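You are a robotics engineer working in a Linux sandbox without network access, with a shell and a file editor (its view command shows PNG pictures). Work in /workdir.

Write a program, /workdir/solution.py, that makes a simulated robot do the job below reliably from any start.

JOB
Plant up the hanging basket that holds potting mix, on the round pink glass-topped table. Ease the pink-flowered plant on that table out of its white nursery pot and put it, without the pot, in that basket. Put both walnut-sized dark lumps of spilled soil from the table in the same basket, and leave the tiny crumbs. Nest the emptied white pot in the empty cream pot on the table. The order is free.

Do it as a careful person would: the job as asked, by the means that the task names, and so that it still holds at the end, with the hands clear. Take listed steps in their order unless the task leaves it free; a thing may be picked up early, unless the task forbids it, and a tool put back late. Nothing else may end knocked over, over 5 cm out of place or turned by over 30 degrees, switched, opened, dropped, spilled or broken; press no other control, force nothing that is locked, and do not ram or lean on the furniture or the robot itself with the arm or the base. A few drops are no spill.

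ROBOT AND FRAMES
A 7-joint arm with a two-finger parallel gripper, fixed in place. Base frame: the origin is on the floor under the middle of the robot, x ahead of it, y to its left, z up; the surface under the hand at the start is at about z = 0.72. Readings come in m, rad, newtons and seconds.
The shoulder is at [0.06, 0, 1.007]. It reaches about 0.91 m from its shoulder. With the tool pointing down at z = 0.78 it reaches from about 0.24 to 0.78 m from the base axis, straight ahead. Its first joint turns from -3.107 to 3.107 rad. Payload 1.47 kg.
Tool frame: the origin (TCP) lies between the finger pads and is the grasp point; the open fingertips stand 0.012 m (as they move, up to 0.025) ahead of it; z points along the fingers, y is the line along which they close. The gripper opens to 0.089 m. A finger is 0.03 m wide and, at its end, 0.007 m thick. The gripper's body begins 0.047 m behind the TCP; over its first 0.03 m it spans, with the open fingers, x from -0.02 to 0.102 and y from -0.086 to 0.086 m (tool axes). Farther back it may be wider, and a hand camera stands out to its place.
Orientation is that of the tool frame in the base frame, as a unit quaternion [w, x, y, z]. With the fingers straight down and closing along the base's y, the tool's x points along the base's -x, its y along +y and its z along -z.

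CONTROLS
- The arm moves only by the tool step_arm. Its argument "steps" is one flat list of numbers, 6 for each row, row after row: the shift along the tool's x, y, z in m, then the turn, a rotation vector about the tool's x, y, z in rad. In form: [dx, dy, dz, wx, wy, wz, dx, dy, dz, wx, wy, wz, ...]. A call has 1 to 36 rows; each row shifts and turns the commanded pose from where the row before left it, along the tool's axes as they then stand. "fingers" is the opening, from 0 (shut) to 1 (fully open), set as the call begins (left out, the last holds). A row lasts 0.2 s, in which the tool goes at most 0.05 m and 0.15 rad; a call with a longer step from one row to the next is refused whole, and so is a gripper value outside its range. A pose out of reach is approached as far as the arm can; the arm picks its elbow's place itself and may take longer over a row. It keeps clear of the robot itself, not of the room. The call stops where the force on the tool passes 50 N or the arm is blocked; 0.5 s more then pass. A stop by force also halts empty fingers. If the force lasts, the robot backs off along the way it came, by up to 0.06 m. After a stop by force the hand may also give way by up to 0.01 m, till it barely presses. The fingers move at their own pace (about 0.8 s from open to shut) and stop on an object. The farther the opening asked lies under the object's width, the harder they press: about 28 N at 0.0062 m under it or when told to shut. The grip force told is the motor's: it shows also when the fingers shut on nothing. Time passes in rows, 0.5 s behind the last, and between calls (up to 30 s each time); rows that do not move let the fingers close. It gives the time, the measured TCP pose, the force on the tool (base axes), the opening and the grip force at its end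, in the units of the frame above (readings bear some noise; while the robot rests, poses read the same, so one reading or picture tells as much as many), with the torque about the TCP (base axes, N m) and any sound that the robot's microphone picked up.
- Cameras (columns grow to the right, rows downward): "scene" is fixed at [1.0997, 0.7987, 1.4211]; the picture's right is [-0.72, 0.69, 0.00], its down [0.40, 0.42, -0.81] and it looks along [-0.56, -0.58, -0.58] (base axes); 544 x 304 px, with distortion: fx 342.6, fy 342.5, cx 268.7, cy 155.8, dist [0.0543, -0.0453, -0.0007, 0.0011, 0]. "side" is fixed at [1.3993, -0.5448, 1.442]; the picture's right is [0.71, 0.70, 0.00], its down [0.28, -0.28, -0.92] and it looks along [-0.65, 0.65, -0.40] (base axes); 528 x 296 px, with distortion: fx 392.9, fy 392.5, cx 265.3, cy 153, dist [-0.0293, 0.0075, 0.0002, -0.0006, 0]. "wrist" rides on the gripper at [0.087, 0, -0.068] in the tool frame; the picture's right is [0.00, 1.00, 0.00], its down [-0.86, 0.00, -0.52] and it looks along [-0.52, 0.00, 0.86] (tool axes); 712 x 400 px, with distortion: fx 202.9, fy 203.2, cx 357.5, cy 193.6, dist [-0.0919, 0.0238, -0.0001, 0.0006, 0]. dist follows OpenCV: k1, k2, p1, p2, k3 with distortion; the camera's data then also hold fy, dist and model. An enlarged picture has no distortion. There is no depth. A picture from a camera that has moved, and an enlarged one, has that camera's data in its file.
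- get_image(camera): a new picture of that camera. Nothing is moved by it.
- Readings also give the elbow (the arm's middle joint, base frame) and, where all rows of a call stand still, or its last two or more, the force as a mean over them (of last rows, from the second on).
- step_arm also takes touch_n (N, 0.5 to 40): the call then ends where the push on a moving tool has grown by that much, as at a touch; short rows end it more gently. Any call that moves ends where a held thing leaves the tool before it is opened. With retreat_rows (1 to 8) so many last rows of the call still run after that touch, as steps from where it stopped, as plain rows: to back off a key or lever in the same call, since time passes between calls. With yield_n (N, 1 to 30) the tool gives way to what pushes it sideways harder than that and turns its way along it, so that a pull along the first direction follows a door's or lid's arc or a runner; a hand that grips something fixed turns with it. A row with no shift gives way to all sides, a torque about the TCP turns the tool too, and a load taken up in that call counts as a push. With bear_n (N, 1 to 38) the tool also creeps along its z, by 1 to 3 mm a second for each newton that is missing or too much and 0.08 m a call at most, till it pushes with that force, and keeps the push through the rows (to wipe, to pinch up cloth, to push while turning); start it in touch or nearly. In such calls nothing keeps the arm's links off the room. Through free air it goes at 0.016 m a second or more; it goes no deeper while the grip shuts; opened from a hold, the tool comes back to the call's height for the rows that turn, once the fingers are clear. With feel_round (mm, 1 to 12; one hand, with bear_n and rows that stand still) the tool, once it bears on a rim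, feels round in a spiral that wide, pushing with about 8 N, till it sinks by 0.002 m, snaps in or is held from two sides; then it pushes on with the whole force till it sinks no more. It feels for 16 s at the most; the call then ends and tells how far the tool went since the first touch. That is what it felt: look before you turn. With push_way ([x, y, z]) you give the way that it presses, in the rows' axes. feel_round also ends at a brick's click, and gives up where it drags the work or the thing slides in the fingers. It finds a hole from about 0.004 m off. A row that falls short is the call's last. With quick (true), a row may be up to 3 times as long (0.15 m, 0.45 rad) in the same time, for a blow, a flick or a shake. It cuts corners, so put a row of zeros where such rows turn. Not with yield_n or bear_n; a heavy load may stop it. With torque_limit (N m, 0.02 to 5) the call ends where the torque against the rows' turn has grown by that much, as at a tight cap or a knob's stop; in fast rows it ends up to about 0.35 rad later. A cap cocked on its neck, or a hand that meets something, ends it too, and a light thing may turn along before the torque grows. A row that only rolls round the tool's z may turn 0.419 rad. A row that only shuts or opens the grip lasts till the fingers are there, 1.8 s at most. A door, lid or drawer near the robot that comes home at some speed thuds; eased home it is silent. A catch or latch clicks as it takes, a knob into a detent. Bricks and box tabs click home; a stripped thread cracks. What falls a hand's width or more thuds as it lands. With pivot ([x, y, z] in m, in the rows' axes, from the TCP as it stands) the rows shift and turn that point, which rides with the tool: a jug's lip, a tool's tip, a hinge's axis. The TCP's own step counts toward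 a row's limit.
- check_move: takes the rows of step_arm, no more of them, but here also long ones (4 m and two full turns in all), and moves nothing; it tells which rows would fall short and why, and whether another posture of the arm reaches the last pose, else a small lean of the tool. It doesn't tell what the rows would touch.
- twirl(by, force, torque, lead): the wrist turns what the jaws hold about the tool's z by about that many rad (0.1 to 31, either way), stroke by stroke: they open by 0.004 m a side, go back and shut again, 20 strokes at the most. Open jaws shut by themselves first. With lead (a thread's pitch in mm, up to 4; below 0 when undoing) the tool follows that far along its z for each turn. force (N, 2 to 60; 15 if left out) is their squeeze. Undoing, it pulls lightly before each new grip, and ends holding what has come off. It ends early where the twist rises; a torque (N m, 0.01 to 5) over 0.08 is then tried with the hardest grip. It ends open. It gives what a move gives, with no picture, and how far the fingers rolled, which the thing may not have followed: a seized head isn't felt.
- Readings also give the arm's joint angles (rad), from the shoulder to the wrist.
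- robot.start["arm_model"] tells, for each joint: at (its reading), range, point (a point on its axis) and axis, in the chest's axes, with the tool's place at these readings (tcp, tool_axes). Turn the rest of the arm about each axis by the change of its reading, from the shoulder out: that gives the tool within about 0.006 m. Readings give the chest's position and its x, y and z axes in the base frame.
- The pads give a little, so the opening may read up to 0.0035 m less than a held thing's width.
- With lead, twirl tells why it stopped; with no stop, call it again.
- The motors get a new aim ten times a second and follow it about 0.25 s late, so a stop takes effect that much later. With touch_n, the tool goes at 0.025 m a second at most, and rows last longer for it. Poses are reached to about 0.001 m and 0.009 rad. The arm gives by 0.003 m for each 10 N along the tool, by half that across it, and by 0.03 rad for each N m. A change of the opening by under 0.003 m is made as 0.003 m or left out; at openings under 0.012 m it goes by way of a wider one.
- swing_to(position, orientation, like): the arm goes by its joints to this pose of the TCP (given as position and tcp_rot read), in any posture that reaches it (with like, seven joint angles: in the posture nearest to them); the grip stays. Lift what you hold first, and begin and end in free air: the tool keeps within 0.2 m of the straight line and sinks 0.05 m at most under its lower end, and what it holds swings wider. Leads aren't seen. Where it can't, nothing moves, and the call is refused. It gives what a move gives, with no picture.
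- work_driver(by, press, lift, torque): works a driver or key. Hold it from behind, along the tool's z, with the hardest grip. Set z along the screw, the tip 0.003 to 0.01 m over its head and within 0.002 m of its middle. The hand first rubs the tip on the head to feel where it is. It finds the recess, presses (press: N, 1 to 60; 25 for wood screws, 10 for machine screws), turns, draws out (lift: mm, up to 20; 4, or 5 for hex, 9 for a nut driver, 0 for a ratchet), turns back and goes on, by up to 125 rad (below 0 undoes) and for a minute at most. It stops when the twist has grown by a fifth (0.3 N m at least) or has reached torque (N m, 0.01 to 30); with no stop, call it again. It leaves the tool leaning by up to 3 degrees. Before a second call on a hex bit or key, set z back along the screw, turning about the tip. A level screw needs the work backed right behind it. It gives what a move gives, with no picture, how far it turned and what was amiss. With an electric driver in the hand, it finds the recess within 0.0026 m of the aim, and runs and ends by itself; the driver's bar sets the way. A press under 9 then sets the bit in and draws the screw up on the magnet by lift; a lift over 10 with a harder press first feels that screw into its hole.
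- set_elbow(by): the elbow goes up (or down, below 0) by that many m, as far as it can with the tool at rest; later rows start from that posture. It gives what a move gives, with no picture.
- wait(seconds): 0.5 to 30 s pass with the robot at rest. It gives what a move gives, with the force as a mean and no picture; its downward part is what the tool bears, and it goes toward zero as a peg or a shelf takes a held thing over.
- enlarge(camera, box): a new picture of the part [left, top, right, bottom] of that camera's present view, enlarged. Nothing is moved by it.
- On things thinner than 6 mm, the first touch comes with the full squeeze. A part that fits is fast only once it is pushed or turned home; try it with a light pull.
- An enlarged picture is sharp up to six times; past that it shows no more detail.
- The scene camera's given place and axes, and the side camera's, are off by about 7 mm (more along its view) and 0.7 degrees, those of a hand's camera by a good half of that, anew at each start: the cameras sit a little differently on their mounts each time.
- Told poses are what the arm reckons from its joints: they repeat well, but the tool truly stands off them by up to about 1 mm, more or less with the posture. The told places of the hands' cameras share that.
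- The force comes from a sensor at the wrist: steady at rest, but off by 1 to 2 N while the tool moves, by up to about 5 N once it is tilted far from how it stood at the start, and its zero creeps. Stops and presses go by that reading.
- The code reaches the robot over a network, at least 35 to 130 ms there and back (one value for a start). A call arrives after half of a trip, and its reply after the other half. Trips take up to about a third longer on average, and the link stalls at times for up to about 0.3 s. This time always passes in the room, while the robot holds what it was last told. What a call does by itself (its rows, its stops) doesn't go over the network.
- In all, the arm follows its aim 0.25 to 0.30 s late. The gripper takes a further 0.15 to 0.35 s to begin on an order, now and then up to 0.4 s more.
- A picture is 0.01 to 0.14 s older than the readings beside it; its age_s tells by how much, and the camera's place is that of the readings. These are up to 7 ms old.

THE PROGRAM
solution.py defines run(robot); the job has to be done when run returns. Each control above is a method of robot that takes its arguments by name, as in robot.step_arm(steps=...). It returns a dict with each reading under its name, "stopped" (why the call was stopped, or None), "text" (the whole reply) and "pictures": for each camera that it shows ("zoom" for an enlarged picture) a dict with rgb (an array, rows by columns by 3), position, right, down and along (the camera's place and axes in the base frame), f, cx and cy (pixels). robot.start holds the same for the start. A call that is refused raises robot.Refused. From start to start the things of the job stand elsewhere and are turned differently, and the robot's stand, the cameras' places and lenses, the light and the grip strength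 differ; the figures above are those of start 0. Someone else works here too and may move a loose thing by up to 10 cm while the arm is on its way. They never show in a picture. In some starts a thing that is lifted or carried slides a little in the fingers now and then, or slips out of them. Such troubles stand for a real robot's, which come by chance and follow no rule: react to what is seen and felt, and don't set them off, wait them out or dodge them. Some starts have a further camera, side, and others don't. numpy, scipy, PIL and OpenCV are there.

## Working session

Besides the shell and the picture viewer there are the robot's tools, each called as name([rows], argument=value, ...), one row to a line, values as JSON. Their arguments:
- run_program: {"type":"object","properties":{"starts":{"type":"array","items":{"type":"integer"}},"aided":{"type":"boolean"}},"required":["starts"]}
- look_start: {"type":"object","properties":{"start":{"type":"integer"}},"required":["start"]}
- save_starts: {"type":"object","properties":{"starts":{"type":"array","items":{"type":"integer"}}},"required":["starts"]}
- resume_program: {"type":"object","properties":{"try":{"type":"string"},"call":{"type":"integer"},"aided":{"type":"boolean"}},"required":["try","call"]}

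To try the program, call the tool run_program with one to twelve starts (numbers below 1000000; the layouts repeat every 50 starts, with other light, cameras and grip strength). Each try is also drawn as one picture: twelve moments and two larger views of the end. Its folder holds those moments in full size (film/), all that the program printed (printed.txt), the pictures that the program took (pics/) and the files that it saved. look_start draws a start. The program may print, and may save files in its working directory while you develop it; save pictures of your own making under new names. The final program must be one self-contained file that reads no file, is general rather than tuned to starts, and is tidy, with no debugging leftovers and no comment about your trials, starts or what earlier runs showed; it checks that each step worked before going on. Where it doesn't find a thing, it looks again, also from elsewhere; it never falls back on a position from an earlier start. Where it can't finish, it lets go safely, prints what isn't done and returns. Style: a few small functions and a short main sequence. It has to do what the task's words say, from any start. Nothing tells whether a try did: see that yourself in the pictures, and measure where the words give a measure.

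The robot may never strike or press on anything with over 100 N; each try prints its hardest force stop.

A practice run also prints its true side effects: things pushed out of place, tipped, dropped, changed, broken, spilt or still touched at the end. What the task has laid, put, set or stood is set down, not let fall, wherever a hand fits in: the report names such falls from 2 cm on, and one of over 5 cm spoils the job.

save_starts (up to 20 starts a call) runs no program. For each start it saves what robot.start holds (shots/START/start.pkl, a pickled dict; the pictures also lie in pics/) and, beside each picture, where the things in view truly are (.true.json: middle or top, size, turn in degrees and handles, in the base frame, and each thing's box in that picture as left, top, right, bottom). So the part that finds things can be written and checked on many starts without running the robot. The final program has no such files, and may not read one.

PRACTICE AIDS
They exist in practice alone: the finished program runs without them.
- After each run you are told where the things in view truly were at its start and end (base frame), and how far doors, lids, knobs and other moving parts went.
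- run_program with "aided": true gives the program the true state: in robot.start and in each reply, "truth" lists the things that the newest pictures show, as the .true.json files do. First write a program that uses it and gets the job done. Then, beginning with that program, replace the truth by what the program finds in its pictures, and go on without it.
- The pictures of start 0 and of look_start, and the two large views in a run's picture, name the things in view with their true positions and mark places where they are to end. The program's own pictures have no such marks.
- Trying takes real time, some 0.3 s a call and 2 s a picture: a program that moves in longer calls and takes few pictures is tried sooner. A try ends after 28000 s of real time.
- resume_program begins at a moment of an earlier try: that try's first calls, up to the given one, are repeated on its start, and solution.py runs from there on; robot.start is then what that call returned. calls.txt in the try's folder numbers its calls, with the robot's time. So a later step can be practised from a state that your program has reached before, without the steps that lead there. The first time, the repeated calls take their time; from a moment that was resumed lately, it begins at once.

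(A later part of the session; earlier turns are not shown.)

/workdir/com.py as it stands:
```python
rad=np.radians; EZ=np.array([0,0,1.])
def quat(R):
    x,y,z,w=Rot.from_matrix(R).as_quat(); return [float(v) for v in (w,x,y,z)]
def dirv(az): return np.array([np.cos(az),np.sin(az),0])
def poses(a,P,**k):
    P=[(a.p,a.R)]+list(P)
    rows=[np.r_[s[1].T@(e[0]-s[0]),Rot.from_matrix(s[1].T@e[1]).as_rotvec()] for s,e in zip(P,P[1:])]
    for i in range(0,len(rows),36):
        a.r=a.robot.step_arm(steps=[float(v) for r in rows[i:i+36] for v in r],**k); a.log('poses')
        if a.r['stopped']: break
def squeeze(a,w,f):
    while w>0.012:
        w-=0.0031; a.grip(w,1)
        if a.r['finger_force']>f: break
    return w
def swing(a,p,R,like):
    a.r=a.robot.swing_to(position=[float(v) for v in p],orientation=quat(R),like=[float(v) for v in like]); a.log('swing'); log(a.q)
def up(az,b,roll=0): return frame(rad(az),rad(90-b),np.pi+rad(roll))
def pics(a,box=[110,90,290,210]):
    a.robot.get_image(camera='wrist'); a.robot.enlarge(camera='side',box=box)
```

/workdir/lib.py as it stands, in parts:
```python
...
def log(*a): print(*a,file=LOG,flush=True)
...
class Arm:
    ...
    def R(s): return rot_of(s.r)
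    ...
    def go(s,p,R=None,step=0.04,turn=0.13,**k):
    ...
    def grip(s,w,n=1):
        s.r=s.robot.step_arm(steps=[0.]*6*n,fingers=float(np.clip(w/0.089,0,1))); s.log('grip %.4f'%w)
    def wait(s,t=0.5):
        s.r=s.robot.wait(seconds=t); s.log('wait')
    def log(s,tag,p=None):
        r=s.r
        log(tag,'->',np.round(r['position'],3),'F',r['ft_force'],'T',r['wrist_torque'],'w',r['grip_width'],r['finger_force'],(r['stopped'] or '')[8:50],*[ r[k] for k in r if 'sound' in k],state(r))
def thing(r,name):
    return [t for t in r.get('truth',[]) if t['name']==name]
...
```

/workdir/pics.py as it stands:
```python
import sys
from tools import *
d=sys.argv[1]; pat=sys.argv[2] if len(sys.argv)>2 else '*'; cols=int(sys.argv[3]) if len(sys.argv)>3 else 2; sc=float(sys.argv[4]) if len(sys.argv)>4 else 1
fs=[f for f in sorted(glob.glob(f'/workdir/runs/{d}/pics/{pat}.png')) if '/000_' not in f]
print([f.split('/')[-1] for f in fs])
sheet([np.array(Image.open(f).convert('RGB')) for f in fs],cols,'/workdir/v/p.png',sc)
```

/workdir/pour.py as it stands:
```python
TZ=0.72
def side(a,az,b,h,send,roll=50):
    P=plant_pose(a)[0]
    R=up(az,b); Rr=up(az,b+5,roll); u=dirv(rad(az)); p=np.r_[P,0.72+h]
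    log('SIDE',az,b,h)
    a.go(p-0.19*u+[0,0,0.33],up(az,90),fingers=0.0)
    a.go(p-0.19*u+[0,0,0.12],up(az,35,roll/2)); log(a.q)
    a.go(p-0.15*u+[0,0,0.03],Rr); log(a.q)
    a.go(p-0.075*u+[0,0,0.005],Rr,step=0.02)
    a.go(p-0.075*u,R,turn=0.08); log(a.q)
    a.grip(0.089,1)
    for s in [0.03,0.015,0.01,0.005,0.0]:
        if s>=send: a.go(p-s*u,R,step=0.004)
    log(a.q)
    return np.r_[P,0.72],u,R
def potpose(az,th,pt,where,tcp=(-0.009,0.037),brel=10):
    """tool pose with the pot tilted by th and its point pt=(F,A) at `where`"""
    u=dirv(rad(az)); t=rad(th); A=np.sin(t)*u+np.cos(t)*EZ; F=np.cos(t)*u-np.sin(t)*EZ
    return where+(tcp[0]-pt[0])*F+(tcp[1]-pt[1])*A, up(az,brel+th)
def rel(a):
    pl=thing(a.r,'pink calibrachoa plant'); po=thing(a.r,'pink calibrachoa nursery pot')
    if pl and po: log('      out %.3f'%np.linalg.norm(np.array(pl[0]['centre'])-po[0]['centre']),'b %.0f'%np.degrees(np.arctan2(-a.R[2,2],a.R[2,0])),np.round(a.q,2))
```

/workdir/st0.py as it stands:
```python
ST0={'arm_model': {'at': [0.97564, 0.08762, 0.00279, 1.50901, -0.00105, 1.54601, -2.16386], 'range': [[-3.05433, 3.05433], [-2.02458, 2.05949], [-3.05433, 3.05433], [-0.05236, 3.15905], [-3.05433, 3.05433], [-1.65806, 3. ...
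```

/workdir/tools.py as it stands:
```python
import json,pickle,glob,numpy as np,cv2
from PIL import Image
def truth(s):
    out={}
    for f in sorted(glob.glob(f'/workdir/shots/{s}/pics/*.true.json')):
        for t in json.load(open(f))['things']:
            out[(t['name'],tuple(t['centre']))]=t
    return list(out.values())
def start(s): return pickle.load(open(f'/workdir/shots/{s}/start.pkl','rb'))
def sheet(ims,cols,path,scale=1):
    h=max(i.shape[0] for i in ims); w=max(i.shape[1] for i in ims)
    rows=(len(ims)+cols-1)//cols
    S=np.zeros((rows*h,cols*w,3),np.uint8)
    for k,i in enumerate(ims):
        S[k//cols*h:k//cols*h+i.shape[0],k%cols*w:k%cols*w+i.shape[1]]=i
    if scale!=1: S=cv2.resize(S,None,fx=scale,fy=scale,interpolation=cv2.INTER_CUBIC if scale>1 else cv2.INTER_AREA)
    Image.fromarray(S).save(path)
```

resume_program(try="runs/036_start0", call=94, aided=true)

```text
start 0: the program ran to its end; ended at 196 s after 18 calls; force stops 0; side effects: soil crumb tipped; pink main pot tipped; pink main pot on the floor; soil crumb was pushed out of place; pink main shoots1 is still touched; picture: runs/037_start0/film.png
truly, at the start (base frame, m): pink calibrachoa plant middle [0.413, 0.158, 0.776], turned -45.0 degrees; planted hanging basket middle [0.679, 0.379, 0.798], turned -35.0 degrees; soil clod middle [0.441, -0.01, 0.736], turned 29.0 degrees; soil clod middle [0.57, 0.038, 0.732], turned -29.0 degrees; pink calibrachoa nursery pot middle [0.413, 0.158, 0.781], turned -165.0 degrees; spare nursery pot middle [0.707, 0.057, 0.781], turned -45.0 degrees; plant label middle [0.417, 0.374, 0.89], turned 51.0 degrees; plant food jar lid middle [0.395, 0.393, 0.88], turned -39.0 degrees; pink calibrachoa shoots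 middle [0.412, 0.221, 0.901], turned to 0.2 degrees (shut 0.0, open -50.0); plant food jar middle [0.395, 0.393, 0.803], turned -39.0 degrees; pink calibrachoa shoots middle [0.343, 0.167, 0.874], turned to 0.2 degrees (shut 0.0, open -50.0); pink calibrachoa shoots middle [0.473, 0.154, 0.904], turned to 0.1 degrees (shut 0.0, open -50.0); pink calibrachoa shoots middle [0.419, 0.096, 0.896], turned to 0.1 degrees (shut 0.0, open -50.0); basket hanger hook middle [0.481, 0.474, 0.723], turned 15.0 degrees
truly, at the end (base frame, m): pink calibrachoa plant middle [0.355, 0.234, 0.764], turned 51.0 degrees; planted hanging basket middle [0.679, 0.379, 0.798], turned -35.0 degrees; soil clod middle [0.597, 0.397, 0.803], turned 40.0 degrees; soil clod middle [0.715, 0.29, 0.826], turned -21.0 degrees; pink calibrachoa nursery pot middle [1.013, -0.387, 0.046], turned -23.0 degrees; spare nursery pot middle [0.708, 0.057, 0.781], turned -46.0 degrees; soil crumb middle [0.341, 0.168, 0.725], turned -45.0 degrees; soil crumb middle [0.322, 0.209, 0.724], turned -45.0 degrees; pink calibrachoa shoots middle [0.235, 0.222, 0.782], turned to -3.8 degrees (shut 0.0, open -50.0); soil crumb middle [0.35, 0.305, 0.725], turned 62.0 degrees; pink calibrachoa shoots middle [0.267, 0.293, 0.847], turned to -2.1 degrees (shut 0.0, open -50.0)
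truly, parts that move: pink calibrachoa shoots turns from 0 (shut) to -50 (open) degrees: 0.2 at the start, 0.2 to 0.2 on the way, 0.2 at the end; pink calibrachoa shoots turns from 0 (shut) to -50 (open) degrees: 0.2 at the start, 0.2 to 0.2 on the way, 0.2 at the end; pink calibrachoa shoots turns from 0 (shut) to -50 (open) degrees: 0.1 at the start, 0.1 to 0.1 on the way, 0.1 at the end; pink calibrachoa shoots turns from 0 (shut) to -50 (open) degrees: 0.1 at the start, 0.1 to 0.1 on the way, 0.1 at the end; pink calibrachoa shoots turns from 0 (shut) to -50 (open) degrees: -12.8 at the start, -12.8 to -12.8 on the way, -12.8 at the end; pink calibrachoa shoots turns from 0 (shut) to -50 (open) degrees: -22.1 at the start, -22.1 to -22.1 on the way, -22.1 at the end; pink calibrachoa shoots turns from 0 (shut) to -50 (open) degrees: 0.1 at the start, 0.1 to 0.1 on the way, 0.1 at the end; pink calibrachoa shoots turns from 0 (shut) to -50 (open) degrees: -16.1 at the start, -16.1 to -16.1 on the way, -16.1 at the end
```

```bash
cd /workdir; cat runs/037_start0/log.txt | sed 's/ T \[[^]]*\]//' | cut -c1-420; python3 pics.py 037_start0 '*' 2 0.8
```

```text
[0.38388071 0.2235412  0.84978067]
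go -> [0.479 0.059 0.926] F [-0.1, -2.1, 0.3] w 0.0815 0.1 in row 5: the held thing left the tool; th | pl [0.355, 0.234, 0.764] y51 t78 pot [0.505, -0.025, 0.786] t69 sh -1.0 -18.1 -3.8 -2.1
      out 0.300 b 130 [ 0.82 -0.13 -0.36  2.41 -0.91  1.03 -1.08]
go -> [0.488 0.043 0.909] F [0.0, -1.9, 0.5] w 0.0815 0.0  | pl [0.355, 0.234, 0.764] y51 t78 pot [0.832, -0.209, 0.06] t71 sh -0.9 -18.1 -3.8 -2.1
      out 0.959 b 129 [ 0.79 -0.09 -0.4   2.42 -0.93  0.95 -1.09]
go -> [0.495 0.03  0.891] F [-0.5, -2.3, -0.1] w 0.0815 0.1  | pl [0.355, 0.234, 0.764] y51 t78 pot [0.898, -0.317, 0.046] t83 sh -0.9 -18.1 -3.8 -2.1
      out 1.055 b 127 [ 0.75 -0.06 -0.43  2.43 -0.94  0.86 -1.1 ]
go -> [0.503 0.018 0.875] F [0.0, -2.0, 0.3] w 0.0815 0.1  | pl [0.355, 0.234, 0.764] y51 t78 pot [0.969, -0.367, 0.046] t83 sh -0.9 -18.1 -3.8 -2.1
      out 1.120 b 126 [ 0.72 -0.   -0.46  2.42 -0.94  0.78 -1.13]
go -> [0.508 0.008 0.857] F [-0.1, -1.7, 0.5] w 0.0815 0.0  | pl [0.355, 0.234, 0.764] y51 t78 pot [1.011, -0.386, 0.046] t83 sh -0.9 -18.0 -3.8 -2.1
      out 1.153 b 125 [ 0.69  0.05 -0.48  2.42 -0.94  0.71 -1.13]
go -> [ 0.514 -0.003  0.84 ] F [-0.1, -1.8, 0.3] w 0.0815 0.0  | pl [0.355, 0.234, 0.764] y51 t78 pot [1.013, -0.387, 0.046] t83 sh -0.8 -18.0 -3.8 -2.1
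      out 1.155 b 123 [ 0.65  0.1  -0.5   2.42 -0.92  0.62 -1.17]
go -> [ 0.519 -0.01   0.825] F [0.1, -1.9, 0.5] w 0.0815 0.0  | pl [0.355, 0.234, 0.764] y51 t78 pot [1.013, -0.387, 0.046] t83 sh -0.8 -18.0 -3.8 -2.1
      out 1.155 b 122 [ 0.63  0.16 -0.51  2.41 -0.9   0.56 -1.2 ]
go -> [ 0.522 -0.016  0.812] F [0.0, -1.6, 0.5] w 0.0815 0.0  | pl [0.355, 0.234, 0.764] y51 t78 pot [1.013, -0.387, 0.046] t83 sh -0.8 -18.0 -3.8 -2.1
      out 1.155 b 120 [ 0.6   0.2  -0.51  2.4  -0.88  0.5  -1.22]
go -> [ 0.53  -0.03   0.812] F [-0.2, -1.5, 0.1] w 0.0815 0.1  | pl [0.355, 0.234, 0.764] y51 t78 pot [1.013, -0.387, 0.046] t83 sh - -18.0 -3.8 -2.1
      out 1.155 b 120 [ 0.57  0.22 -0.52  2.38 -0.87  0.48 -1.26]
go -> [ 0.538 -0.042  0.812] F [0.1, -1.8, 0.5] w 0.0815 0.0  | pl [0.355, 0.234, 0.764] y51 t78 pot [1.013, -0.387, 0.046] t83 sh - - -3.8 -2.1
      out 1.155 b 120 [ 0.54  0.24 -0.53  2.37 -0.86  0.46 -1.29]
go -> [ 0.545 -0.055  0.812] F [-0.2, -1.5, 0.1] w 0.0815 0.0  | pl [0.355, 0.234, 0.764] y51 t78 pot [1.013, -0.387, 0.046] t83 sh - - -3.8 -2.1
      out 1.155 b 120 [ 0.51  0.26 -0.53  2.34 -0.85  0.44 -1.33]
wait -> [ 0.545 -0.055  0.812] F [0.0, -1.3, 0.1] w 0.0815 0.1  | pl [0.355, 0.234, 0.764] y51 t78 pot [1.013, -0.387, 0.046] t83 sh - - -3.8 -2.1
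['130_wrist.png', '131_zoom.png', '137_wrist.png', '138_zoom.png', '142_wrist.png', '143_zoom.png']
```

View /workdir/v/p.png

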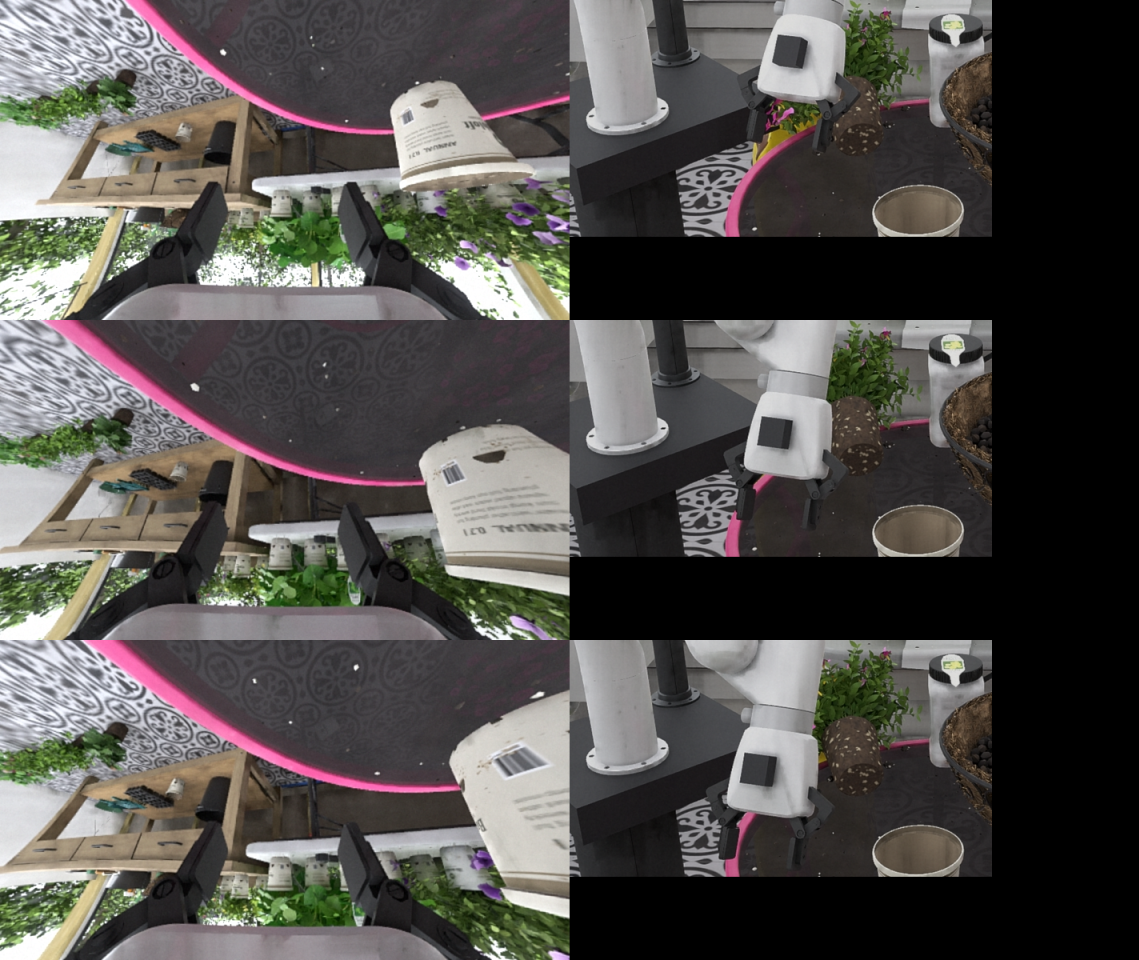

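```bash
cd /workdir
cat >> pour.py <<'EOF'
def axes(az,th):
    u=dirv(rad(az)); t=rad(th); return np.cos(t)*u-np.sin(t)*EZ,np.sin(t)*u+np.cos(t)*EZ
EOF
cat > e26.py <<'EOF'
def run(robot):
    a=Arm(robot); P=np.array([0.413,0.158,0.72])
    az=120; u=dirv(rad(az)); k=dict(tcp=(-0.017,0.039),brel=12)
    Hw=P+0.0*u+0.01*np.cross(u,EZ)
    E=Hw-(0.0775*np.cos(rad(70))+0.17*np.sin(rad(70)))*u; e=(0.0375,0)
    a.go(a.p-[0,0,0.003]); a.grip(0.089); a.wait(); rel(a)
    k=dict(tcp=(-0.017,0.035),brel=-3); a.go(*potpose(az,70,e,E,**k),step=0.005,turn=0.05); rel(a)
    k=dict(tcp=(0.003,0.035),brel=-3); a.go(*potpose(az,70,e,E,**k),step=0.005); rel(a)
    for w in (0.085,0.0815,0.078): a.grip(w)
    a.wait(); pics(a,[100,130,260,230]); a.wait()
    C0=E+0.0375*-axes(az,70)[0]+0.164*axes(az,70)[1]; log(C0)
    for t0 in range(70,110,10):
        poses(a,[potpose(az,t,(0,0.164),C0*[1,1,0]+[0,0,0.72+min(0.125,0.09+(t-70)*0.002)]+u*0.1*rad(t-70),**k) for t in np.linspace(t0,t0+10,5)[1:]]); rel(a)
    A=axes(az,110)[1]
    for i in range(5): a.go(a.p-0.012*A,step=0.004); rel(a)
    pics(a,[100,100,260,200]); a.wait()
EOF
cat lib.py st0.py trial2.py com.py pour.py e26.py > solution.py
```

```text
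(no output)
```

resume_program(try="runs/035_start0", call=78, aided=true)

```text
start 0: the program ran to its end; ended at 187 s after 24 calls; force stops 0; side effects: soil crumb tipped; pink main pot tipped; soil crumb was pushed out of place; pink main pot is still touched; picture: runs/038_start0/film.png
truly, at the start (base frame, m): pink calibrachoa plant middle [0.413, 0.158, 0.776], turned -45.0 degrees; planted hanging basket middle [0.679, 0.379, 0.798], turned -35.0 degrees; soil clod middle [0.441, -0.01, 0.736], turned 29.0 degrees; soil clod middle [0.57, 0.038, 0.732], turned -29.0 degrees; pink calibrachoa nursery pot middle [0.413, 0.158, 0.781], turned -165.0 degrees; spare nursery pot middle [0.707, 0.057, 0.781], turned -45.0 degrees; plant label middle [0.417, 0.374, 0.89], turned 51.0 degrees; plant food jar lid middle [0.395, 0.393, 0.88], turned -39.0 degrees; pink calibrachoa shoots middle [0.412, 0.221, 0.901], turned to 0.2 degrees (shut 0.0, open -50.0); plant food jar middle [0.395, 0.393, 0.803], turned -39.0 degrees; pink calibrachoa shoots middle [0.343, 0.167, 0.874], turned to 0.2 degrees (shut 0.0, open -50.0); pink calibrachoa shoots middle [0.473, 0.154, 0.904], turned to 0.1 degrees (shut 0.0, open -50.0); pink calibrachoa shoots middle [0.419, 0.096, 0.896], turned to 0.1 degrees (shut 0.0, open -50.0); basket hanger hook middle [0.481, 0.474, 0.723], turned 15.0 degrees
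truly, at the end (base frame, m): pink calibrachoa plant middle [0.39, 0.207, 0.771], turned 24.0 degrees; planted hanging basket middle [0.679, 0.379, 0.798], turned -35.0 degrees; soil clod middle [0.596, 0.397, 0.803], turned 40.0 degrees; soil clod middle [0.715, 0.29, 0.826], turned -21.0 degrees; pink calibrachoa nursery pot middle [0.485, 0.057, 0.881], turned -163.0 degrees; spare nursery pot middle [0.708, 0.057, 0.781], turned -46.0 degrees; pink calibrachoa shoots middle [0.395, 0.306, 0.859], turned to 5.8 degrees (shut 0.0, open -50.0); pink calibrachoa shoots middle [0.303, 0.249, 0.845], turned to -0.3 degrees (shut 0.0, open -50.0); pink calibrachoa shoots middle [0.37, 0.346, 0.791], turned to -4.4 degrees (shut 0.0, open -50.0); pink calibrachoa shoots middle [0.296, 0.312, 0.782], turned to -4.8 degrees (shut 0.0, open -50.0); plant label middle [0.439, 0.429, 0.893], turned 63.0 degrees; plant food jar lid middle [0.411, 0.433, 0.883], turned -25.0 degrees; plant food jar middle [0.41, 0.427, 0.806], turned -25.0 degrees
truly, parts that move: pink calibrachoa shoots turns from 0 (shut) to -50 (open) degrees: 0.2 at the start, 0.2 to 0.2 on the way, 0.2 at the end; pink calibrachoa shoots turns from 0 (shut) to -50 (open) degrees: 0.2 at the start, 0.2 to 0.2 on the way, 0.2 at the end; pink calibrachoa shoots turns from 0 (shut) to -50 (open) degrees: 0.1 at the start, 0.1 to 0.1 on the way, 0.1 at the end; pink calibrachoa shoots turns from 0 (shut) to -50 (open) degrees: 0.1 at the start, 0.1 to 0.1 on the way, 0.1 at the end; pink calibrachoa shoots turns from 0 (shut) to -50 (open) degrees: -12.8 at the start, -12.8 to -12.8 on the way, -12.8 at the end; pink calibrachoa shoots turns from 0 (shut) to -50 (open) degrees: -22.1 at the start, -22.1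 to -22.1 on the way, -22.1 at the end; pink calibrachoa shoots turns from 0 (shut) to -50 (open) degrees: 0.1 at the start, 0.1 to 0.1 on the way, 0.1 at the end; pink calibrachoa shoots turns from 0 (shut) to -50 (open) degrees: -16.1 at the start, -16.1 to -16.1 on the way, -16.1 at the end
```

```bash
cd /workdir; cat runs/038_start0/log.txt | sed 's/ T \[[^]]*\]//' | cut -c1-420; python3 pics.py 038_start0 '*' 2 0.6;  tail -24 runs/038_start0/calls.txt | cut -d' ' -f1,4| tr '\n' ';'
```

```text
go -> [0.505 0.017 0.787] F [0.1, 0.0, 1.1] w 0.0871 28.1  | pl [0.493, 0.039, 0.777] y0 t66 pot [0.492, 0.041, 0.78] t67 sh 0.1 -16.2 -13.3 -23.2
grip 0.0890 -> [0.505 0.017 0.788] F [1.0, -0.2, 0.6] w 0.0887 0.0  | pl [0.491, 0.041, 0.777] y1 t66 pot [0.49, 0.044, 0.779] t68 sh 0.1 -16.8 -12.7 -20.3
wait -> [0.505 0.017 0.788] F [1.0, -0.3, 0.7] w 0.0887 0.0  | pl [0.491, 0.041, 0.777] y1 t66 pot [0.49, 0.044, 0.779] t68 sh 0.1 -16.8 -12.7 -20.3
      out 0.004 b 82 [ 0.46  0.31 -0.47  2.24  0.38  0.74 -2.39]
go -> [0.508 0.014 0.781] F [0.4, 0.8, 0.3] w 0.0887 0.0  | pl [0.493, 0.049, 0.772] y10 t73 pot [0.491, 0.052, 0.773] t75 sh 0.1 -24.5 -2.5 -1.5
      out 0.004 b 68 [ 0.28  0.42 -0.4   2.09  0.58  0.99 -2.61]
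go -> [0.504 0.02  0.764] F [1.1, 0.8, 0.5] w 0.0887 0.0  | pl [0.491, 0.05, 0.772] y9 t73 pot [0.49, 0.051, 0.773] t75 sh 0.1 -24.7 -2.3 -1.6
      out 0.002 b 67 [ 0.27  0.45 -0.38  2.1   0.61  0.96 -2.63]
grip 0.0850 -> [0.504 0.02  0.764] F [1.2, 0.5, 0.2] w 0.0857 1.9  | pl [0.489, 0.05, 0.772] y9 t73 pot [0.488, 0.051, 0.773] t75 sh 0.1 -24.1 -2.1 -1.7
grip 0.0815 -> [0.504 0.02  0.765] F [0.7, 0.6, 0.2] w 0.0828 7.0  | pl [0.488, 0.052, 0.773] y10 t73 pot [0.488, 0.051, 0.773] t75 sh 0.2 -24.0 -1.2 -1.7
grip 0.0780 -> [0.504 0.02  0.765] F [0.3, 0.6, 1.5] w 0.0821 15.6  | pl [0.488, 0.053, 0.773] y10 t73 pot [0.488, 0.051, 0.773] t76 sh 0.2 -23.9 -1.1 -1.7
wait -> [0.504 0.02  0.765] F [0.8, 0.8, 1.2] w 0.0815 13.8  | pl [0.488, 0.053, 0.773] y10 t73 pot [0.488, 0.051, 0.773] t76 sh 0.2 -24.1 -1.2 -1.7
wait -> [0.504 0.02  0.765] F [0.7, 0.6, 1.3] w 0.0815 14.0  | pl [0.488, 0.053, 0.773] y10 t73 pot [0.488, 0.051, 0.773] t76 sh 0.2 -24.1 -1.2 -1.7
[0.44414549 0.12405443 0.81132978]
poses -> [0.499 0.03  0.804] F [0.6, 0.3, -2.8] w 0.0812 13.1  | pl [0.481, 0.064, 0.803] y19 t85 pot [0.482, 0.062, 0.806] t85 sh 0.2 -25.5 -1.1 -1.7
      out 0.004 b 77 [ 0.41  0.27 -0.43  2.22  0.42  0.84 -2.42]
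poses -> [0.491 0.043 0.842] F [0.5, 0.1, -2.0] w 0.0812 14.3  | pl [0.467, 0.093, 0.829] y25 t98 pot [0.475, 0.075, 0.836] t98 sh -10.1 -1.1 -1.9 -1.1
      out 0.021 b 87 [ 0.53  0.09 -0.45  2.33  0.13  0.75 -2.12]
poses -> [0.482 0.06  0.864] F [0.0, -0.8, -2.3] w 0.0812 11.9  | pl [0.454, 0.113, 0.841] y28 t104 pot [0.466, 0.091, 0.852] t108 sh -12.4 -3.4 -1.9 -1.1
      out 0.027 b 97 [ 0.6  -0.02 -0.42  2.39 -0.18  0.74 -1.78]
poses -> [0.47  0.079 0.887] F [0.3, -1.0, -0.1] w 0.0808 11.6  | pl [0.39, 0.207, 0.771] y24 t67 pot [0.456, 0.106, 0.862] t134 sh -4.4 -4.6 -0.3 5.1
      out 0.151 b 107 [ 0.64 -0.1  -0.32  2.41 -0.45  0.81 -1.47]
go -> [0.476 0.068 0.89 ] F [0.0, -1.1, -0.5] w 0.0808 11.5  | pl [0.39, 0.207, 0.771] y24 t68 pot [0.462, 0.095, 0.865] t134 sh -4.4 -4.8 -0.3 5.8
      out 0.163 b 107 [ 0.62 -0.09 -0.34  2.4  -0.45  0.81 -1.5 ]
go -> [0.482 0.059 0.894] F [0.2, -0.9, -0.1] w 0.0808 11.4  | pl [0.39, 0.207, 0.771] y24 t68 pot [0.468, 0.085, 0.869] t134 sh -4.4 -4.8 -0.3 5.8
      out 0.175 b 107 [ 0.61 -0.09 -0.35  2.39 -0.45  0.82 -1.53]
go -> [0.487 0.049 0.899] F [-0.1, -1.1, 0.2] w 0.0808 11.0  | pl [0.39, 0.207, 0.771] y24 t68 pot [0.473, 0.076, 0.873] t134 sh -4.4 -4.8 -0.3 5.8
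      out 0.186 b 107 [ 0.6  -0.09 -0.36  2.38 -0.44  0.82 -1.56]
go -> [0.493 0.039 0.902] F [-0.1, -0.9, 0.0] w 0.0808 10.6  | pl [0.39, 0.207, 0.771] y24 t68 pot [0.479, 0.066, 0.877] t134 sh -4.4 -4.8 -0.3 5.8
      out 0.198 b 107 [ 0.58 -0.09 -0.38  2.37 -0.44  0.82 -1.59]
go -> [0.499 0.03  0.906] F [-0.1, -0.8, -0.2] w 0.0808 11.0  | pl [0.39, 0.207, 0.771] y24 t68 pot [0.485, 0.057, 0.881] t134 sh -4.4 -4.8 -0.3 5.8
      out 0.209 b 107 [ 0.57 -0.08 -0.39  2.35 -0.44  0.82 -1.62]
wait -> [0.498 0.03  0.906] F [-0.1, -1.0, -0.2] w 0.0808 11.3  | pl [0.39, 0.207, 0.771] y24 t68 pot [0.485, 0.057, 0.881] t134 sh -4.4 -4.8 -0.3 5.8
['117_wrist.png', '118_zoom.png', '130_wrist.png', '132_zoom.png']
79 step_arm;80 step_arm;81 wait;82 step_arm;83 step_arm;84 step_arm;85 step_arm;86 step_arm;87 wait;88 get_image;89 enlarge;90 wait;91 step_arm;92 step_arm;93 step_arm;94 step_arm;95 step_arm;96 step_arm;97 step_arm;98 step_arm;99 step_arm;100 get_image;101 enlarge;102 wait;
```

View /workdir/v/p.png

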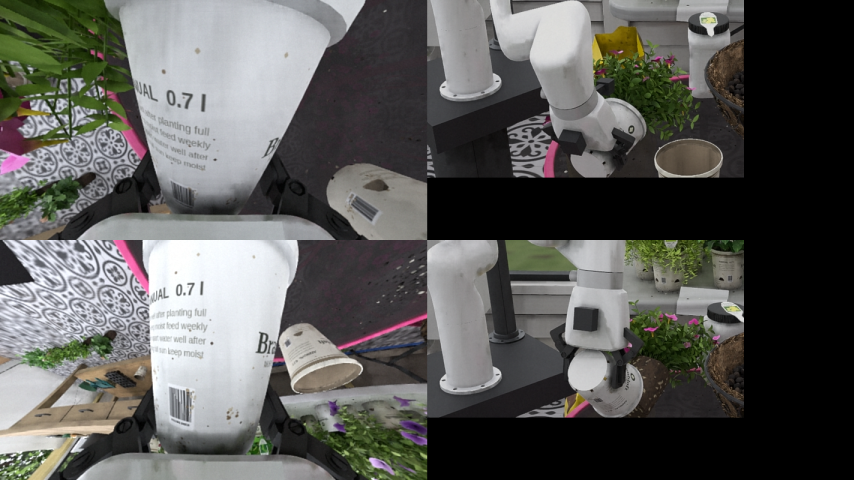

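```bash
cd /workdir
python3 - <<'EOF'
from tools import *
print(sorted(set(t['foot_top_z'][0] for s in range(50) for t in truth(s) if t['name']=='spare nursery pot')))
EOF
cat > e27.py <<'EOF'
def laydown(a,P,az0,az,E):
    k=dict(tcp=(-0.016,0.038),brel=12); e=(0.0375,0)
    E0=P+0.0375*dirv(rad(az0)); L=[]
    for s in np.linspace(0,1,15)[1:]:
        L.append(potpose(az0+(az-az0)*s,55*s,e,E0+(E-E0)*min(1,s*1.5)+[0,0,0.018],**k))
    poses(a,L[:7]); rel(a); poses(a,L[7:]); rel(a)
    poses(a,[potpose(az,55+17*s,e,E+[0,0,0.018-0.015*s],**k) for s in np.linspace(0,1,6)[1:]]); rel(a)
    a.grip(0.089); rel(a)
    k=dict(tcp=(-0.017,0.035),brel=-3); a.go(*potpose(az,74,e,E,**k),step=0.005,turn=0.05); rel(a)
    k=dict(tcp=(0.003,0.035),brel=-3); a.go(*potpose(az,74,e,E,**k),step=0.005); rel(a)
    a.grip(0.079); a.wait()
def pour(a,az,E):
    u=dirv(rad(az)); k=dict(tcp=(0.003,0.035),brel=-3)
    for x,z,th in ((0.116,0.03,84),(0.11,0.05,95),(0.08,0.052,95),(0.05,0.05,95),(0.03,0.035,95),(0.015,0.02,96),(0.0,0.004,97),(-0.02,0.003,98),(-0.045,0.003,98)):
        a.go(*potpose(az,th,(0.0535,0.122),E+x*u+[0,0,z],**k),step=0.005,turn=0.04); rel(a)
def run(robot):
    a=Arm(robot); P=np.array([0.413,0.158,0.72]); az=40
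    a.grip(0.080)
    a.go(a.p+[0,0,0.018],step=0.01)
    E=P-0.09*dirv(rad(az))
    laydown(a,P,105,az,E); pics(a,[100,100,280,220]); a.wait()
    pour(a,az,E); pics(a,[100,100,280,220]); a.wait()
EOF
cat lib.py st0.py trial2.py com.py pour.py e27.py > solution.py
```

```text
[0.72]
```

resume_program(try="runs/035_start0", call=67, aided=true)

```text
start 0: the program ran to its end; ended at 181 s after 25 calls; force stops 0; side effects: pink main pot tipped; pink main pot is still touched; picture: runs/039_start0/film.png
truly, at the start (base frame, m): pink calibrachoa plant middle [0.413, 0.158, 0.776], turned -45.0 degrees; planted hanging basket middle [0.679, 0.379, 0.798], turned -35.0 degrees; soil clod middle [0.441, -0.01, 0.736], turned 29.0 degrees; soil clod middle [0.57, 0.038, 0.732], turned -29.0 degrees; pink calibrachoa nursery pot middle [0.413, 0.158, 0.781], turned -165.0 degrees; spare nursery pot middle [0.707, 0.057, 0.781], turned -45.0 degrees; plant label middle [0.417, 0.374, 0.89], turned 51.0 degrees; plant food jar lid middle [0.395, 0.393, 0.88], turned -39.0 degrees; pink calibrachoa shoots middle [0.412, 0.221, 0.901], turned to 0.2 degrees (shut 0.0, open -50.0); plant food jar middle [0.395, 0.393, 0.803], turned -39.0 degrees; pink calibrachoa shoots middle [0.343, 0.167, 0.874], turned to 0.2 degrees (shut 0.0, open -50.0); pink calibrachoa shoots middle [0.473, 0.154, 0.904], turned to 0.1 degrees (shut 0.0, open -50.0); pink calibrachoa shoots middle [0.419, 0.096, 0.896], turned to 0.1 degrees (shut 0.0, open -50.0); basket hanger hook middle [0.481, 0.474, 0.723], turned 15.0 degrees
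truly, at the end (base frame, m): pink calibrachoa plant middle [0.396, 0.133, 0.77], turned -64.0 degrees; planted hanging basket middle [0.679, 0.379, 0.798], turned -35.0 degrees; soil clod middle [0.596, 0.397, 0.803], turned 40.0 degrees; soil clod middle [0.715, 0.29, 0.826], turned -21.0 degrees; pink calibrachoa nursery pot middle [0.273, 0.041, 0.78], turned 128.0 degrees; spare nursery pot middle [0.708, 0.057, 0.781], turned -46.0 degrees; pink calibrachoa shoots middle [0.44, 0.215, 0.846], turned to -0.6 degrees (shut 0.0, open -50.0); pink calibrachoa shoots middle [0.506, 0.134, 0.849], turned to -1.1 degrees (shut 0.0, open -50.0); pink calibrachoa shoots middle [0.535, 0.162, 0.791], turned to -10.5 degrees (shut 0.0, open -50.0); pink calibrachoa shoots middle [0.496, 0.231, 0.777], turned to -2.1 degrees (shut 0.0, open -50.0); plant food jar middle [0.395, 0.393, 0.803], turned -39.0 degrees; plant label middle [0.417, 0.374, 0.89], turned 51.0 degrees; plant food jar lid middle [0.395, 0.393, 0.88], turned -39.0 degrees
truly, parts that move: pink calibrachoa shoots turns from 0 (shut) to -50 (open) degrees: 0.2 at the start, 0.2 to 0.2 on the way, 0.2 at the end; pink calibrachoa shoots turns from 0 (shut) to -50 (open) degrees: 0.2 at the start, 0.2 to 0.2 on the way, 0.2 at the end; pink calibrachoa shoots turns from 0 (shut) to -50 (open) degrees: 0.1 at the start, 0.1 to 0.1 on the way, 0.1 at the end; pink calibrachoa shoots turns from 0 (shut) to -50 (open) degrees: 0.1 at the start, 0.1 to 0.1 on the way, 0.1 at the end; pink calibrachoa shoots turns from 0 (shut) to -50 (open) degrees: 0.2 at the start, 0.2 to 0.2 on the way, 0.2 at the end; pink calibrachoa shoots turns from 0 (shut) to -50 (open) degrees: -11.6 at the start, -11.6 to -11.6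 on the way, -11.6 at the end; pink calibrachoa shoots turns from 0 (shut) to -50 (open) degrees: 0.1 at the start, 0.1 to 0.1 on the way, 0.1 at the end; pink calibrachoa shoots turns from 0 (shut) to -50 (open) degrees: 0.2 at the start, 0.2 to 0.2 on the way, 0.2 at the end
```

```bash
cd /workdir; cat runs/039_start0/log.txt | sed 's/ T \[[^]]*\]//' | cut -c1-420; python3 pics.py 039_start0 '*' 2 0.7;  tail -28 runs/039_start0/calls.txt | cut -d' ' -f1,4| tr '\n' ';'
```

```text
grip 0.0800 -> [0.416 0.143 0.758] F [1.8, 1.2, 2.6] w 0.0868 27.9  | pl [0.411, 0.159, 0.776] y-48 t0 pot [0.413, 0.159, 0.781] t0 sh 0.1 0.2 0.2 -16.3
go -> [0.416 0.143 0.776] F [1.7, 2.8, -3.2] w 0.0868 28.1  | pl [0.411, 0.159, 0.793] y-48 t1 pot [0.412, 0.159, 0.798] t0 sh 0.2 0.2 0.2 -16.3
poses -> [0.35  0.095 0.796] F [1.1, 1.9, -4.4] w 0.0868 19.6  | pl [0.358, 0.122, 0.801] y-73 t42 pot [0.359, 0.123, 0.806] t42 sh 0.2 0.6 0.4 -1.0
      out 0.005 b 40 [ 0.04 -0.08 -0.2   2.88  1.43  0.86 -2.7 ]
poses -> [0.344 0.101 0.804] F [0.8, 0.6, -3.7] w 0.0871 20.4  | pl [0.365, 0.118, 0.795] y-80 t70 pot [0.368, 0.12, 0.799] t70 sh - -13.9 - -0.1
      out 0.005 b 67 [ 0.27 -0.33  0.25  3.01  1.26  0.16 -1.4 ]
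poses -> [0.36  0.113 0.787] F [0.8, 0.6, 2.8] w 0.0848 14.9  | pl [0.384, 0.132, 0.772] y-63 t74 pot [0.383, 0.132, 0.774] t74 sh 0.0 -26.1 -3.2 -12.9
      out 0.002 b 84 [-0.21 -0.18  0.64  2.85  0.39  0.35 -0.63]
grip 0.0890 -> [0.361 0.114 0.787] F [0.2, -0.1, -0.2] w 0.0887 0.0  | pl [0.385, 0.133, 0.771] y-62 t74 pot [0.386, 0.133, 0.772] t77 sh 0.0 -26.9 -1.6 -12.1
      out 0.001 b 84 [-0.21 -0.18  0.63  2.85  0.39  0.35 -0.63]
go -> [0.357 0.111 0.78 ] F [0.5, 0.1, 0.1] w 0.0887 0.0  | pl [0.386, 0.131, 0.771] y-62 t74 pot [0.386, 0.132, 0.772] t77 sh 0.0 -27.2 -1.1 -2.1
      out 0.001 b 71 [ 0.18 -0.13  0.37  2.9   1.27  0.09 -1.4 ]
go -> [0.361 0.116 0.763] F [0.4, 0.0, -0.2] w 0.0887 0.0  | pl [0.385, 0.134, 0.77] y-61 t76 pot [0.385, 0.135, 0.77] t78 sh -0.5 -30.9 -1.1 -2.0
      out 0.001 b 71 [ 0.22  0.01  0.36  2.81  1.58  0.04 -1.7 ]
grip 0.0790 -> [0.362 0.116 0.763] F [0.6, 0.0, 2.5] w 0.0877 25.5  | pl [0.385, 0.134, 0.77] y-61 t76 pot [0.385, 0.135, 0.77] t78 sh -0.6 -30.9 -1.1 -2.0
wait -> [0.362 0.116 0.763] F [0.6, 0.1, 2.9] w 0.0871 25.3  | pl [0.385, 0.134, 0.77] y-61 t76 pot [0.386, 0.135, 0.77] t79 sh -0.6 -31.0 -1.0 -1.9
wait -> [0.362 0.116 0.763] F [1.1, 0.3, 2.2] w 0.0871 24.4  | pl [0.384, 0.134, 0.77] y-61 t76 pot [0.385, 0.135, 0.77] t79 sh -0.7 -31.0 -1.0 -1.8
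go -> [0.362 0.116 0.791] F [0.2, 0.3, -2.5] w 0.086 27.8  | pl [0.389, 0.136, 0.791] y-56 t85 pot [0.387, 0.136, 0.793] t87 sh -0.5 -30.2 -1.0 -1.8
      out 0.003 b 81 [-0.04 -0.18  0.46  2.88  0.45  0.31 -0.7 ]
go -> [0.366 0.118 0.827] F [0.6, -0.7, -2.2] w 0.0835 16.4  | pl [0.404, 0.148, 0.818] y-52 t95 pot [0.39, 0.138, 0.823] t97 sh -22.7 0.1 -2.0 -1.2
      out 0.018 b 92 [-0.15 -0.23  0.55  2.69  0.16  0.69 -0.44]
go -> [0.342 0.098 0.83 ] F [0.4, -0.3, -2.2] w 0.0828 14.2  | pl [0.402, 0.144, 0.815] y-54 t94 pot [0.366, 0.119, 0.826] t96 sh -19.9 0.2 -2.0 -1.7
      out 0.045 b 92 [-0.11 -0.35  0.49  2.79  0.24  0.71 -0.54]
go -> [0.319 0.08  0.828] F [0.2, -0.3, -1.9] w 0.0832 14.6  | pl [0.395, 0.134, 0.811] y-58 t90 pot [0.343, 0.1, 0.823] t97 sh -11.6 -5.5 -1.9 -1.6
      out 0.063 b 92 [-0.09 -0.45  0.45  2.88  0.26  0.73 -0.58]
go -> [0.305 0.066 0.813] F [0.0, -0.9, -1.3] w 0.0832 14.6  | pl [0.385, 0.123, 0.795] y-61 t81 pot [0.329, 0.086, 0.806] t103 sh -8.1 -7.1 -1.8 -1.8
      out 0.068 b 92 [-0.08 -0.48  0.43  2.96  0.28  0.67 -0.62]
go -> [0.292 0.058 0.8  ] F [0.4, -0.4, 0.1] w 0.0832 14.4  | pl [0.396, 0.133, 0.77] y-64 t69 pot [0.316, 0.078, 0.792] t108 sh -10.5 -2.1 -0.6 -1.1
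      out 0.100 b 93 [-0.08 -0.47  0.42  3.    0.28  0.65 -0.64]
go -> [0.283 0.049 0.784] F [0.2, -0.7, 1.4] w 0.0832 14.0  | pl [0.396, 0.133, 0.77] y-64 t69 pot [0.308, 0.069, 0.779] t95 sh -10.5 -2.1 -0.6 -1.1
      out 0.109 b 94 [-0.1  -0.42  0.43  3.03  0.27  0.58 -0.62]
go -> [0.269 0.036 0.785] F [0.2, -0.4, 0.2] w 0.0832 14.4  | pl [0.396, 0.133, 0.77] y-64 t69 pot [0.293, 0.056, 0.779] t96 sh -10.5 -2.1 -0.6 -1.1
      out 0.129 b 95 [-0.1  -0.49  0.4   3.07  0.26  0.64 -0.66]
go -> [0.248 0.021 0.785] F [0.4, -0.3, 0.2] w 0.0832 14.8  | pl [0.396, 0.133, 0.77] y-64 t69 pot [0.273, 0.041, 0.78] t94 sh -10.5 -2.1 -0.6 -1.1
      out 0.154 b 95 [-0.08 -0.63  0.36  3.15  0.27  0.68 -0.7 ]
wait -> [0.249 0.021 0.785] F [0.4, -0.3, 0.2] w 0.0832 14.0  | pl [0.396, 0.133, 0.77] y-64 t69 pot [0.273, 0.041, 0.78] t94 sh -10.5 -2.1 -0.6 -1.1
['105_wrist.png', '106_zoom.png', '119_wrist.png', '120_zoom.png']
65 step_arm;66 step_arm;67 wait;68 step_arm;69 step_arm;70 step_arm;71 step_arm;72 step_arm;73 step_arm;74 step_arm;75 step_arm;76 step_arm;77 wait;78 get_image;79 enlarge;80 wait;81 step_arm;82 step_arm;83 step_arm;84 step_arm;85 step_arm;86 step_arm;87 step_arm;88 step_arm;89 step_arm;90 get_image;91 enlarge;92 wait;
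```

View /workdir/v/p.png

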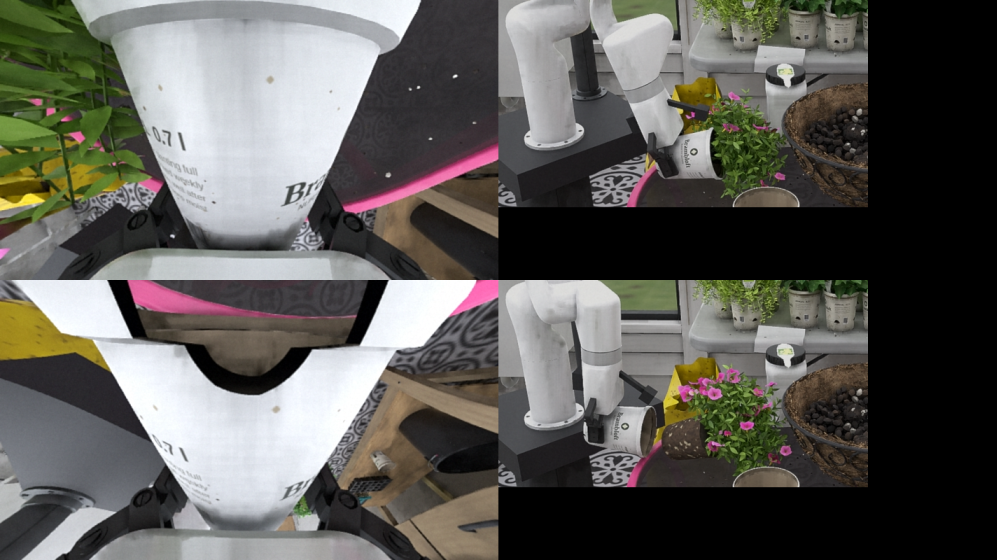

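```bash
cd /workdir
cat >> pour.py <<'EOF'
def plant_axis(a):
    pl=thing(a.r,'pink calibrachoa plant')[0]; sh=thing(a.r,'pink calibrachoa shoots')
    c=np.array(pl['centre']); ax=[np.array(s['axis']) for s in sh]
    n=max((np.cross(x,y) for x in ax for y in ax),key=np.linalg.norm); n/=np.linalg.norm(n)
    return c,n*np.sign(n@(np.array(sh[0]['pivot'])-c))
def stand(a,S,az):
    k=dict(tcp=(0.003,0.038),brel=-3)
    a.go(a.p+[0,0,0.05],step=0.02)
    a.go(*potpose(az,40,(0,0),S+[0,0,0.09],**k)); rel(a)
    a.go(*potpose(az,15,(0.0375,0),S+0.0375*dirv(rad(az))+[0,0,0.02],**k)); rel(a)
    a.go(a.p-[0,0,0.025],step=0.004,touch_n=2)
    a.grip(0.089); a.go(a.p-0.08*dirv(rad(az)),step=0.008); rel(a)
    a.go(a.p-0.03*dirv(rad(az))+[0,0,0.2],up(az,50))
def plant(a,B,az1):
    a.robot.get_image(camera='scene'); a.wait()
    c,A=plant_axis(a); az=np.degrees(np.arctan2(A[1],A[0])); th=np.degrees(np.arccos(A[2])); log('plant',c,az,th)
    o=c-0.0525*A
    k=dict(tcp=(-0.1,0.0),brel=10); p,R=potpose(az,th,(0,0),o,**k)
    a.go(p*[1,1,0]+[0,0,1.0],R,fingers=1.0); a.go(p,R); a.robot.get_image(camera='wrist')
    for t in ((-0.03,0.005),(-0.006,0.02),(-0.002,0.035)):
        k=dict(tcp=t,brel=10); a.go(*potpose(az,th,(0,0),o,**k),step=0.008); rel(a)
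    w=squeeze(a,0.083,14); a.wait(); pics(a,[100,100,280,220]); a.wait()
    e=(0.033,0); F,A=axes(az,th); E=o+0.033*F
    poses(a,[potpose(az+(az1-az)*s*s,th*(1-s),e,E+[0,0,0.06*s*s],**k) for s in np.linspace(0,0.8,13)[1:]]); rel(a)
    a.go(*potpose(az1,15,(0,0),np.r_[E[:2],0.92],**k)); rel(a)
    a.go(*potpose(az1,15,(0,0),np.r_[B[:2],0.92],**k)); rel(a)
    a.go(*potpose(az1,15,(0,0),np.r_[B[:2],0.86],**k),step=0.02); rel(a); pics(a,[200,80,380,200]); a.wait()
    a.go(a.p-[0,0,0.1],step=0.004,touch_n=5); rel(a)
    a.grip(0.089); a.wait(); a.go(a.p-0.09*a.R[:,2],step=0.01); rel(a)
    a.go(a.p-0.06*a.R[:,2]+[0,0,0.1]); pics(a,[200,80,380,200]); a.wait()
EOF
cat > e28.py <<'EOF'
def run(robot):
    a=Arm(robot); B=np.array([0.679,0.379,0.72])
    stand(a,np.array([0.55,0.0,0.72]),90); a.wait()
    plant(a,B,80)
EOF
cat lib.py st0.py trial2.py com.py pour.py e28.py > solution.py
```

```text
(no output)
```

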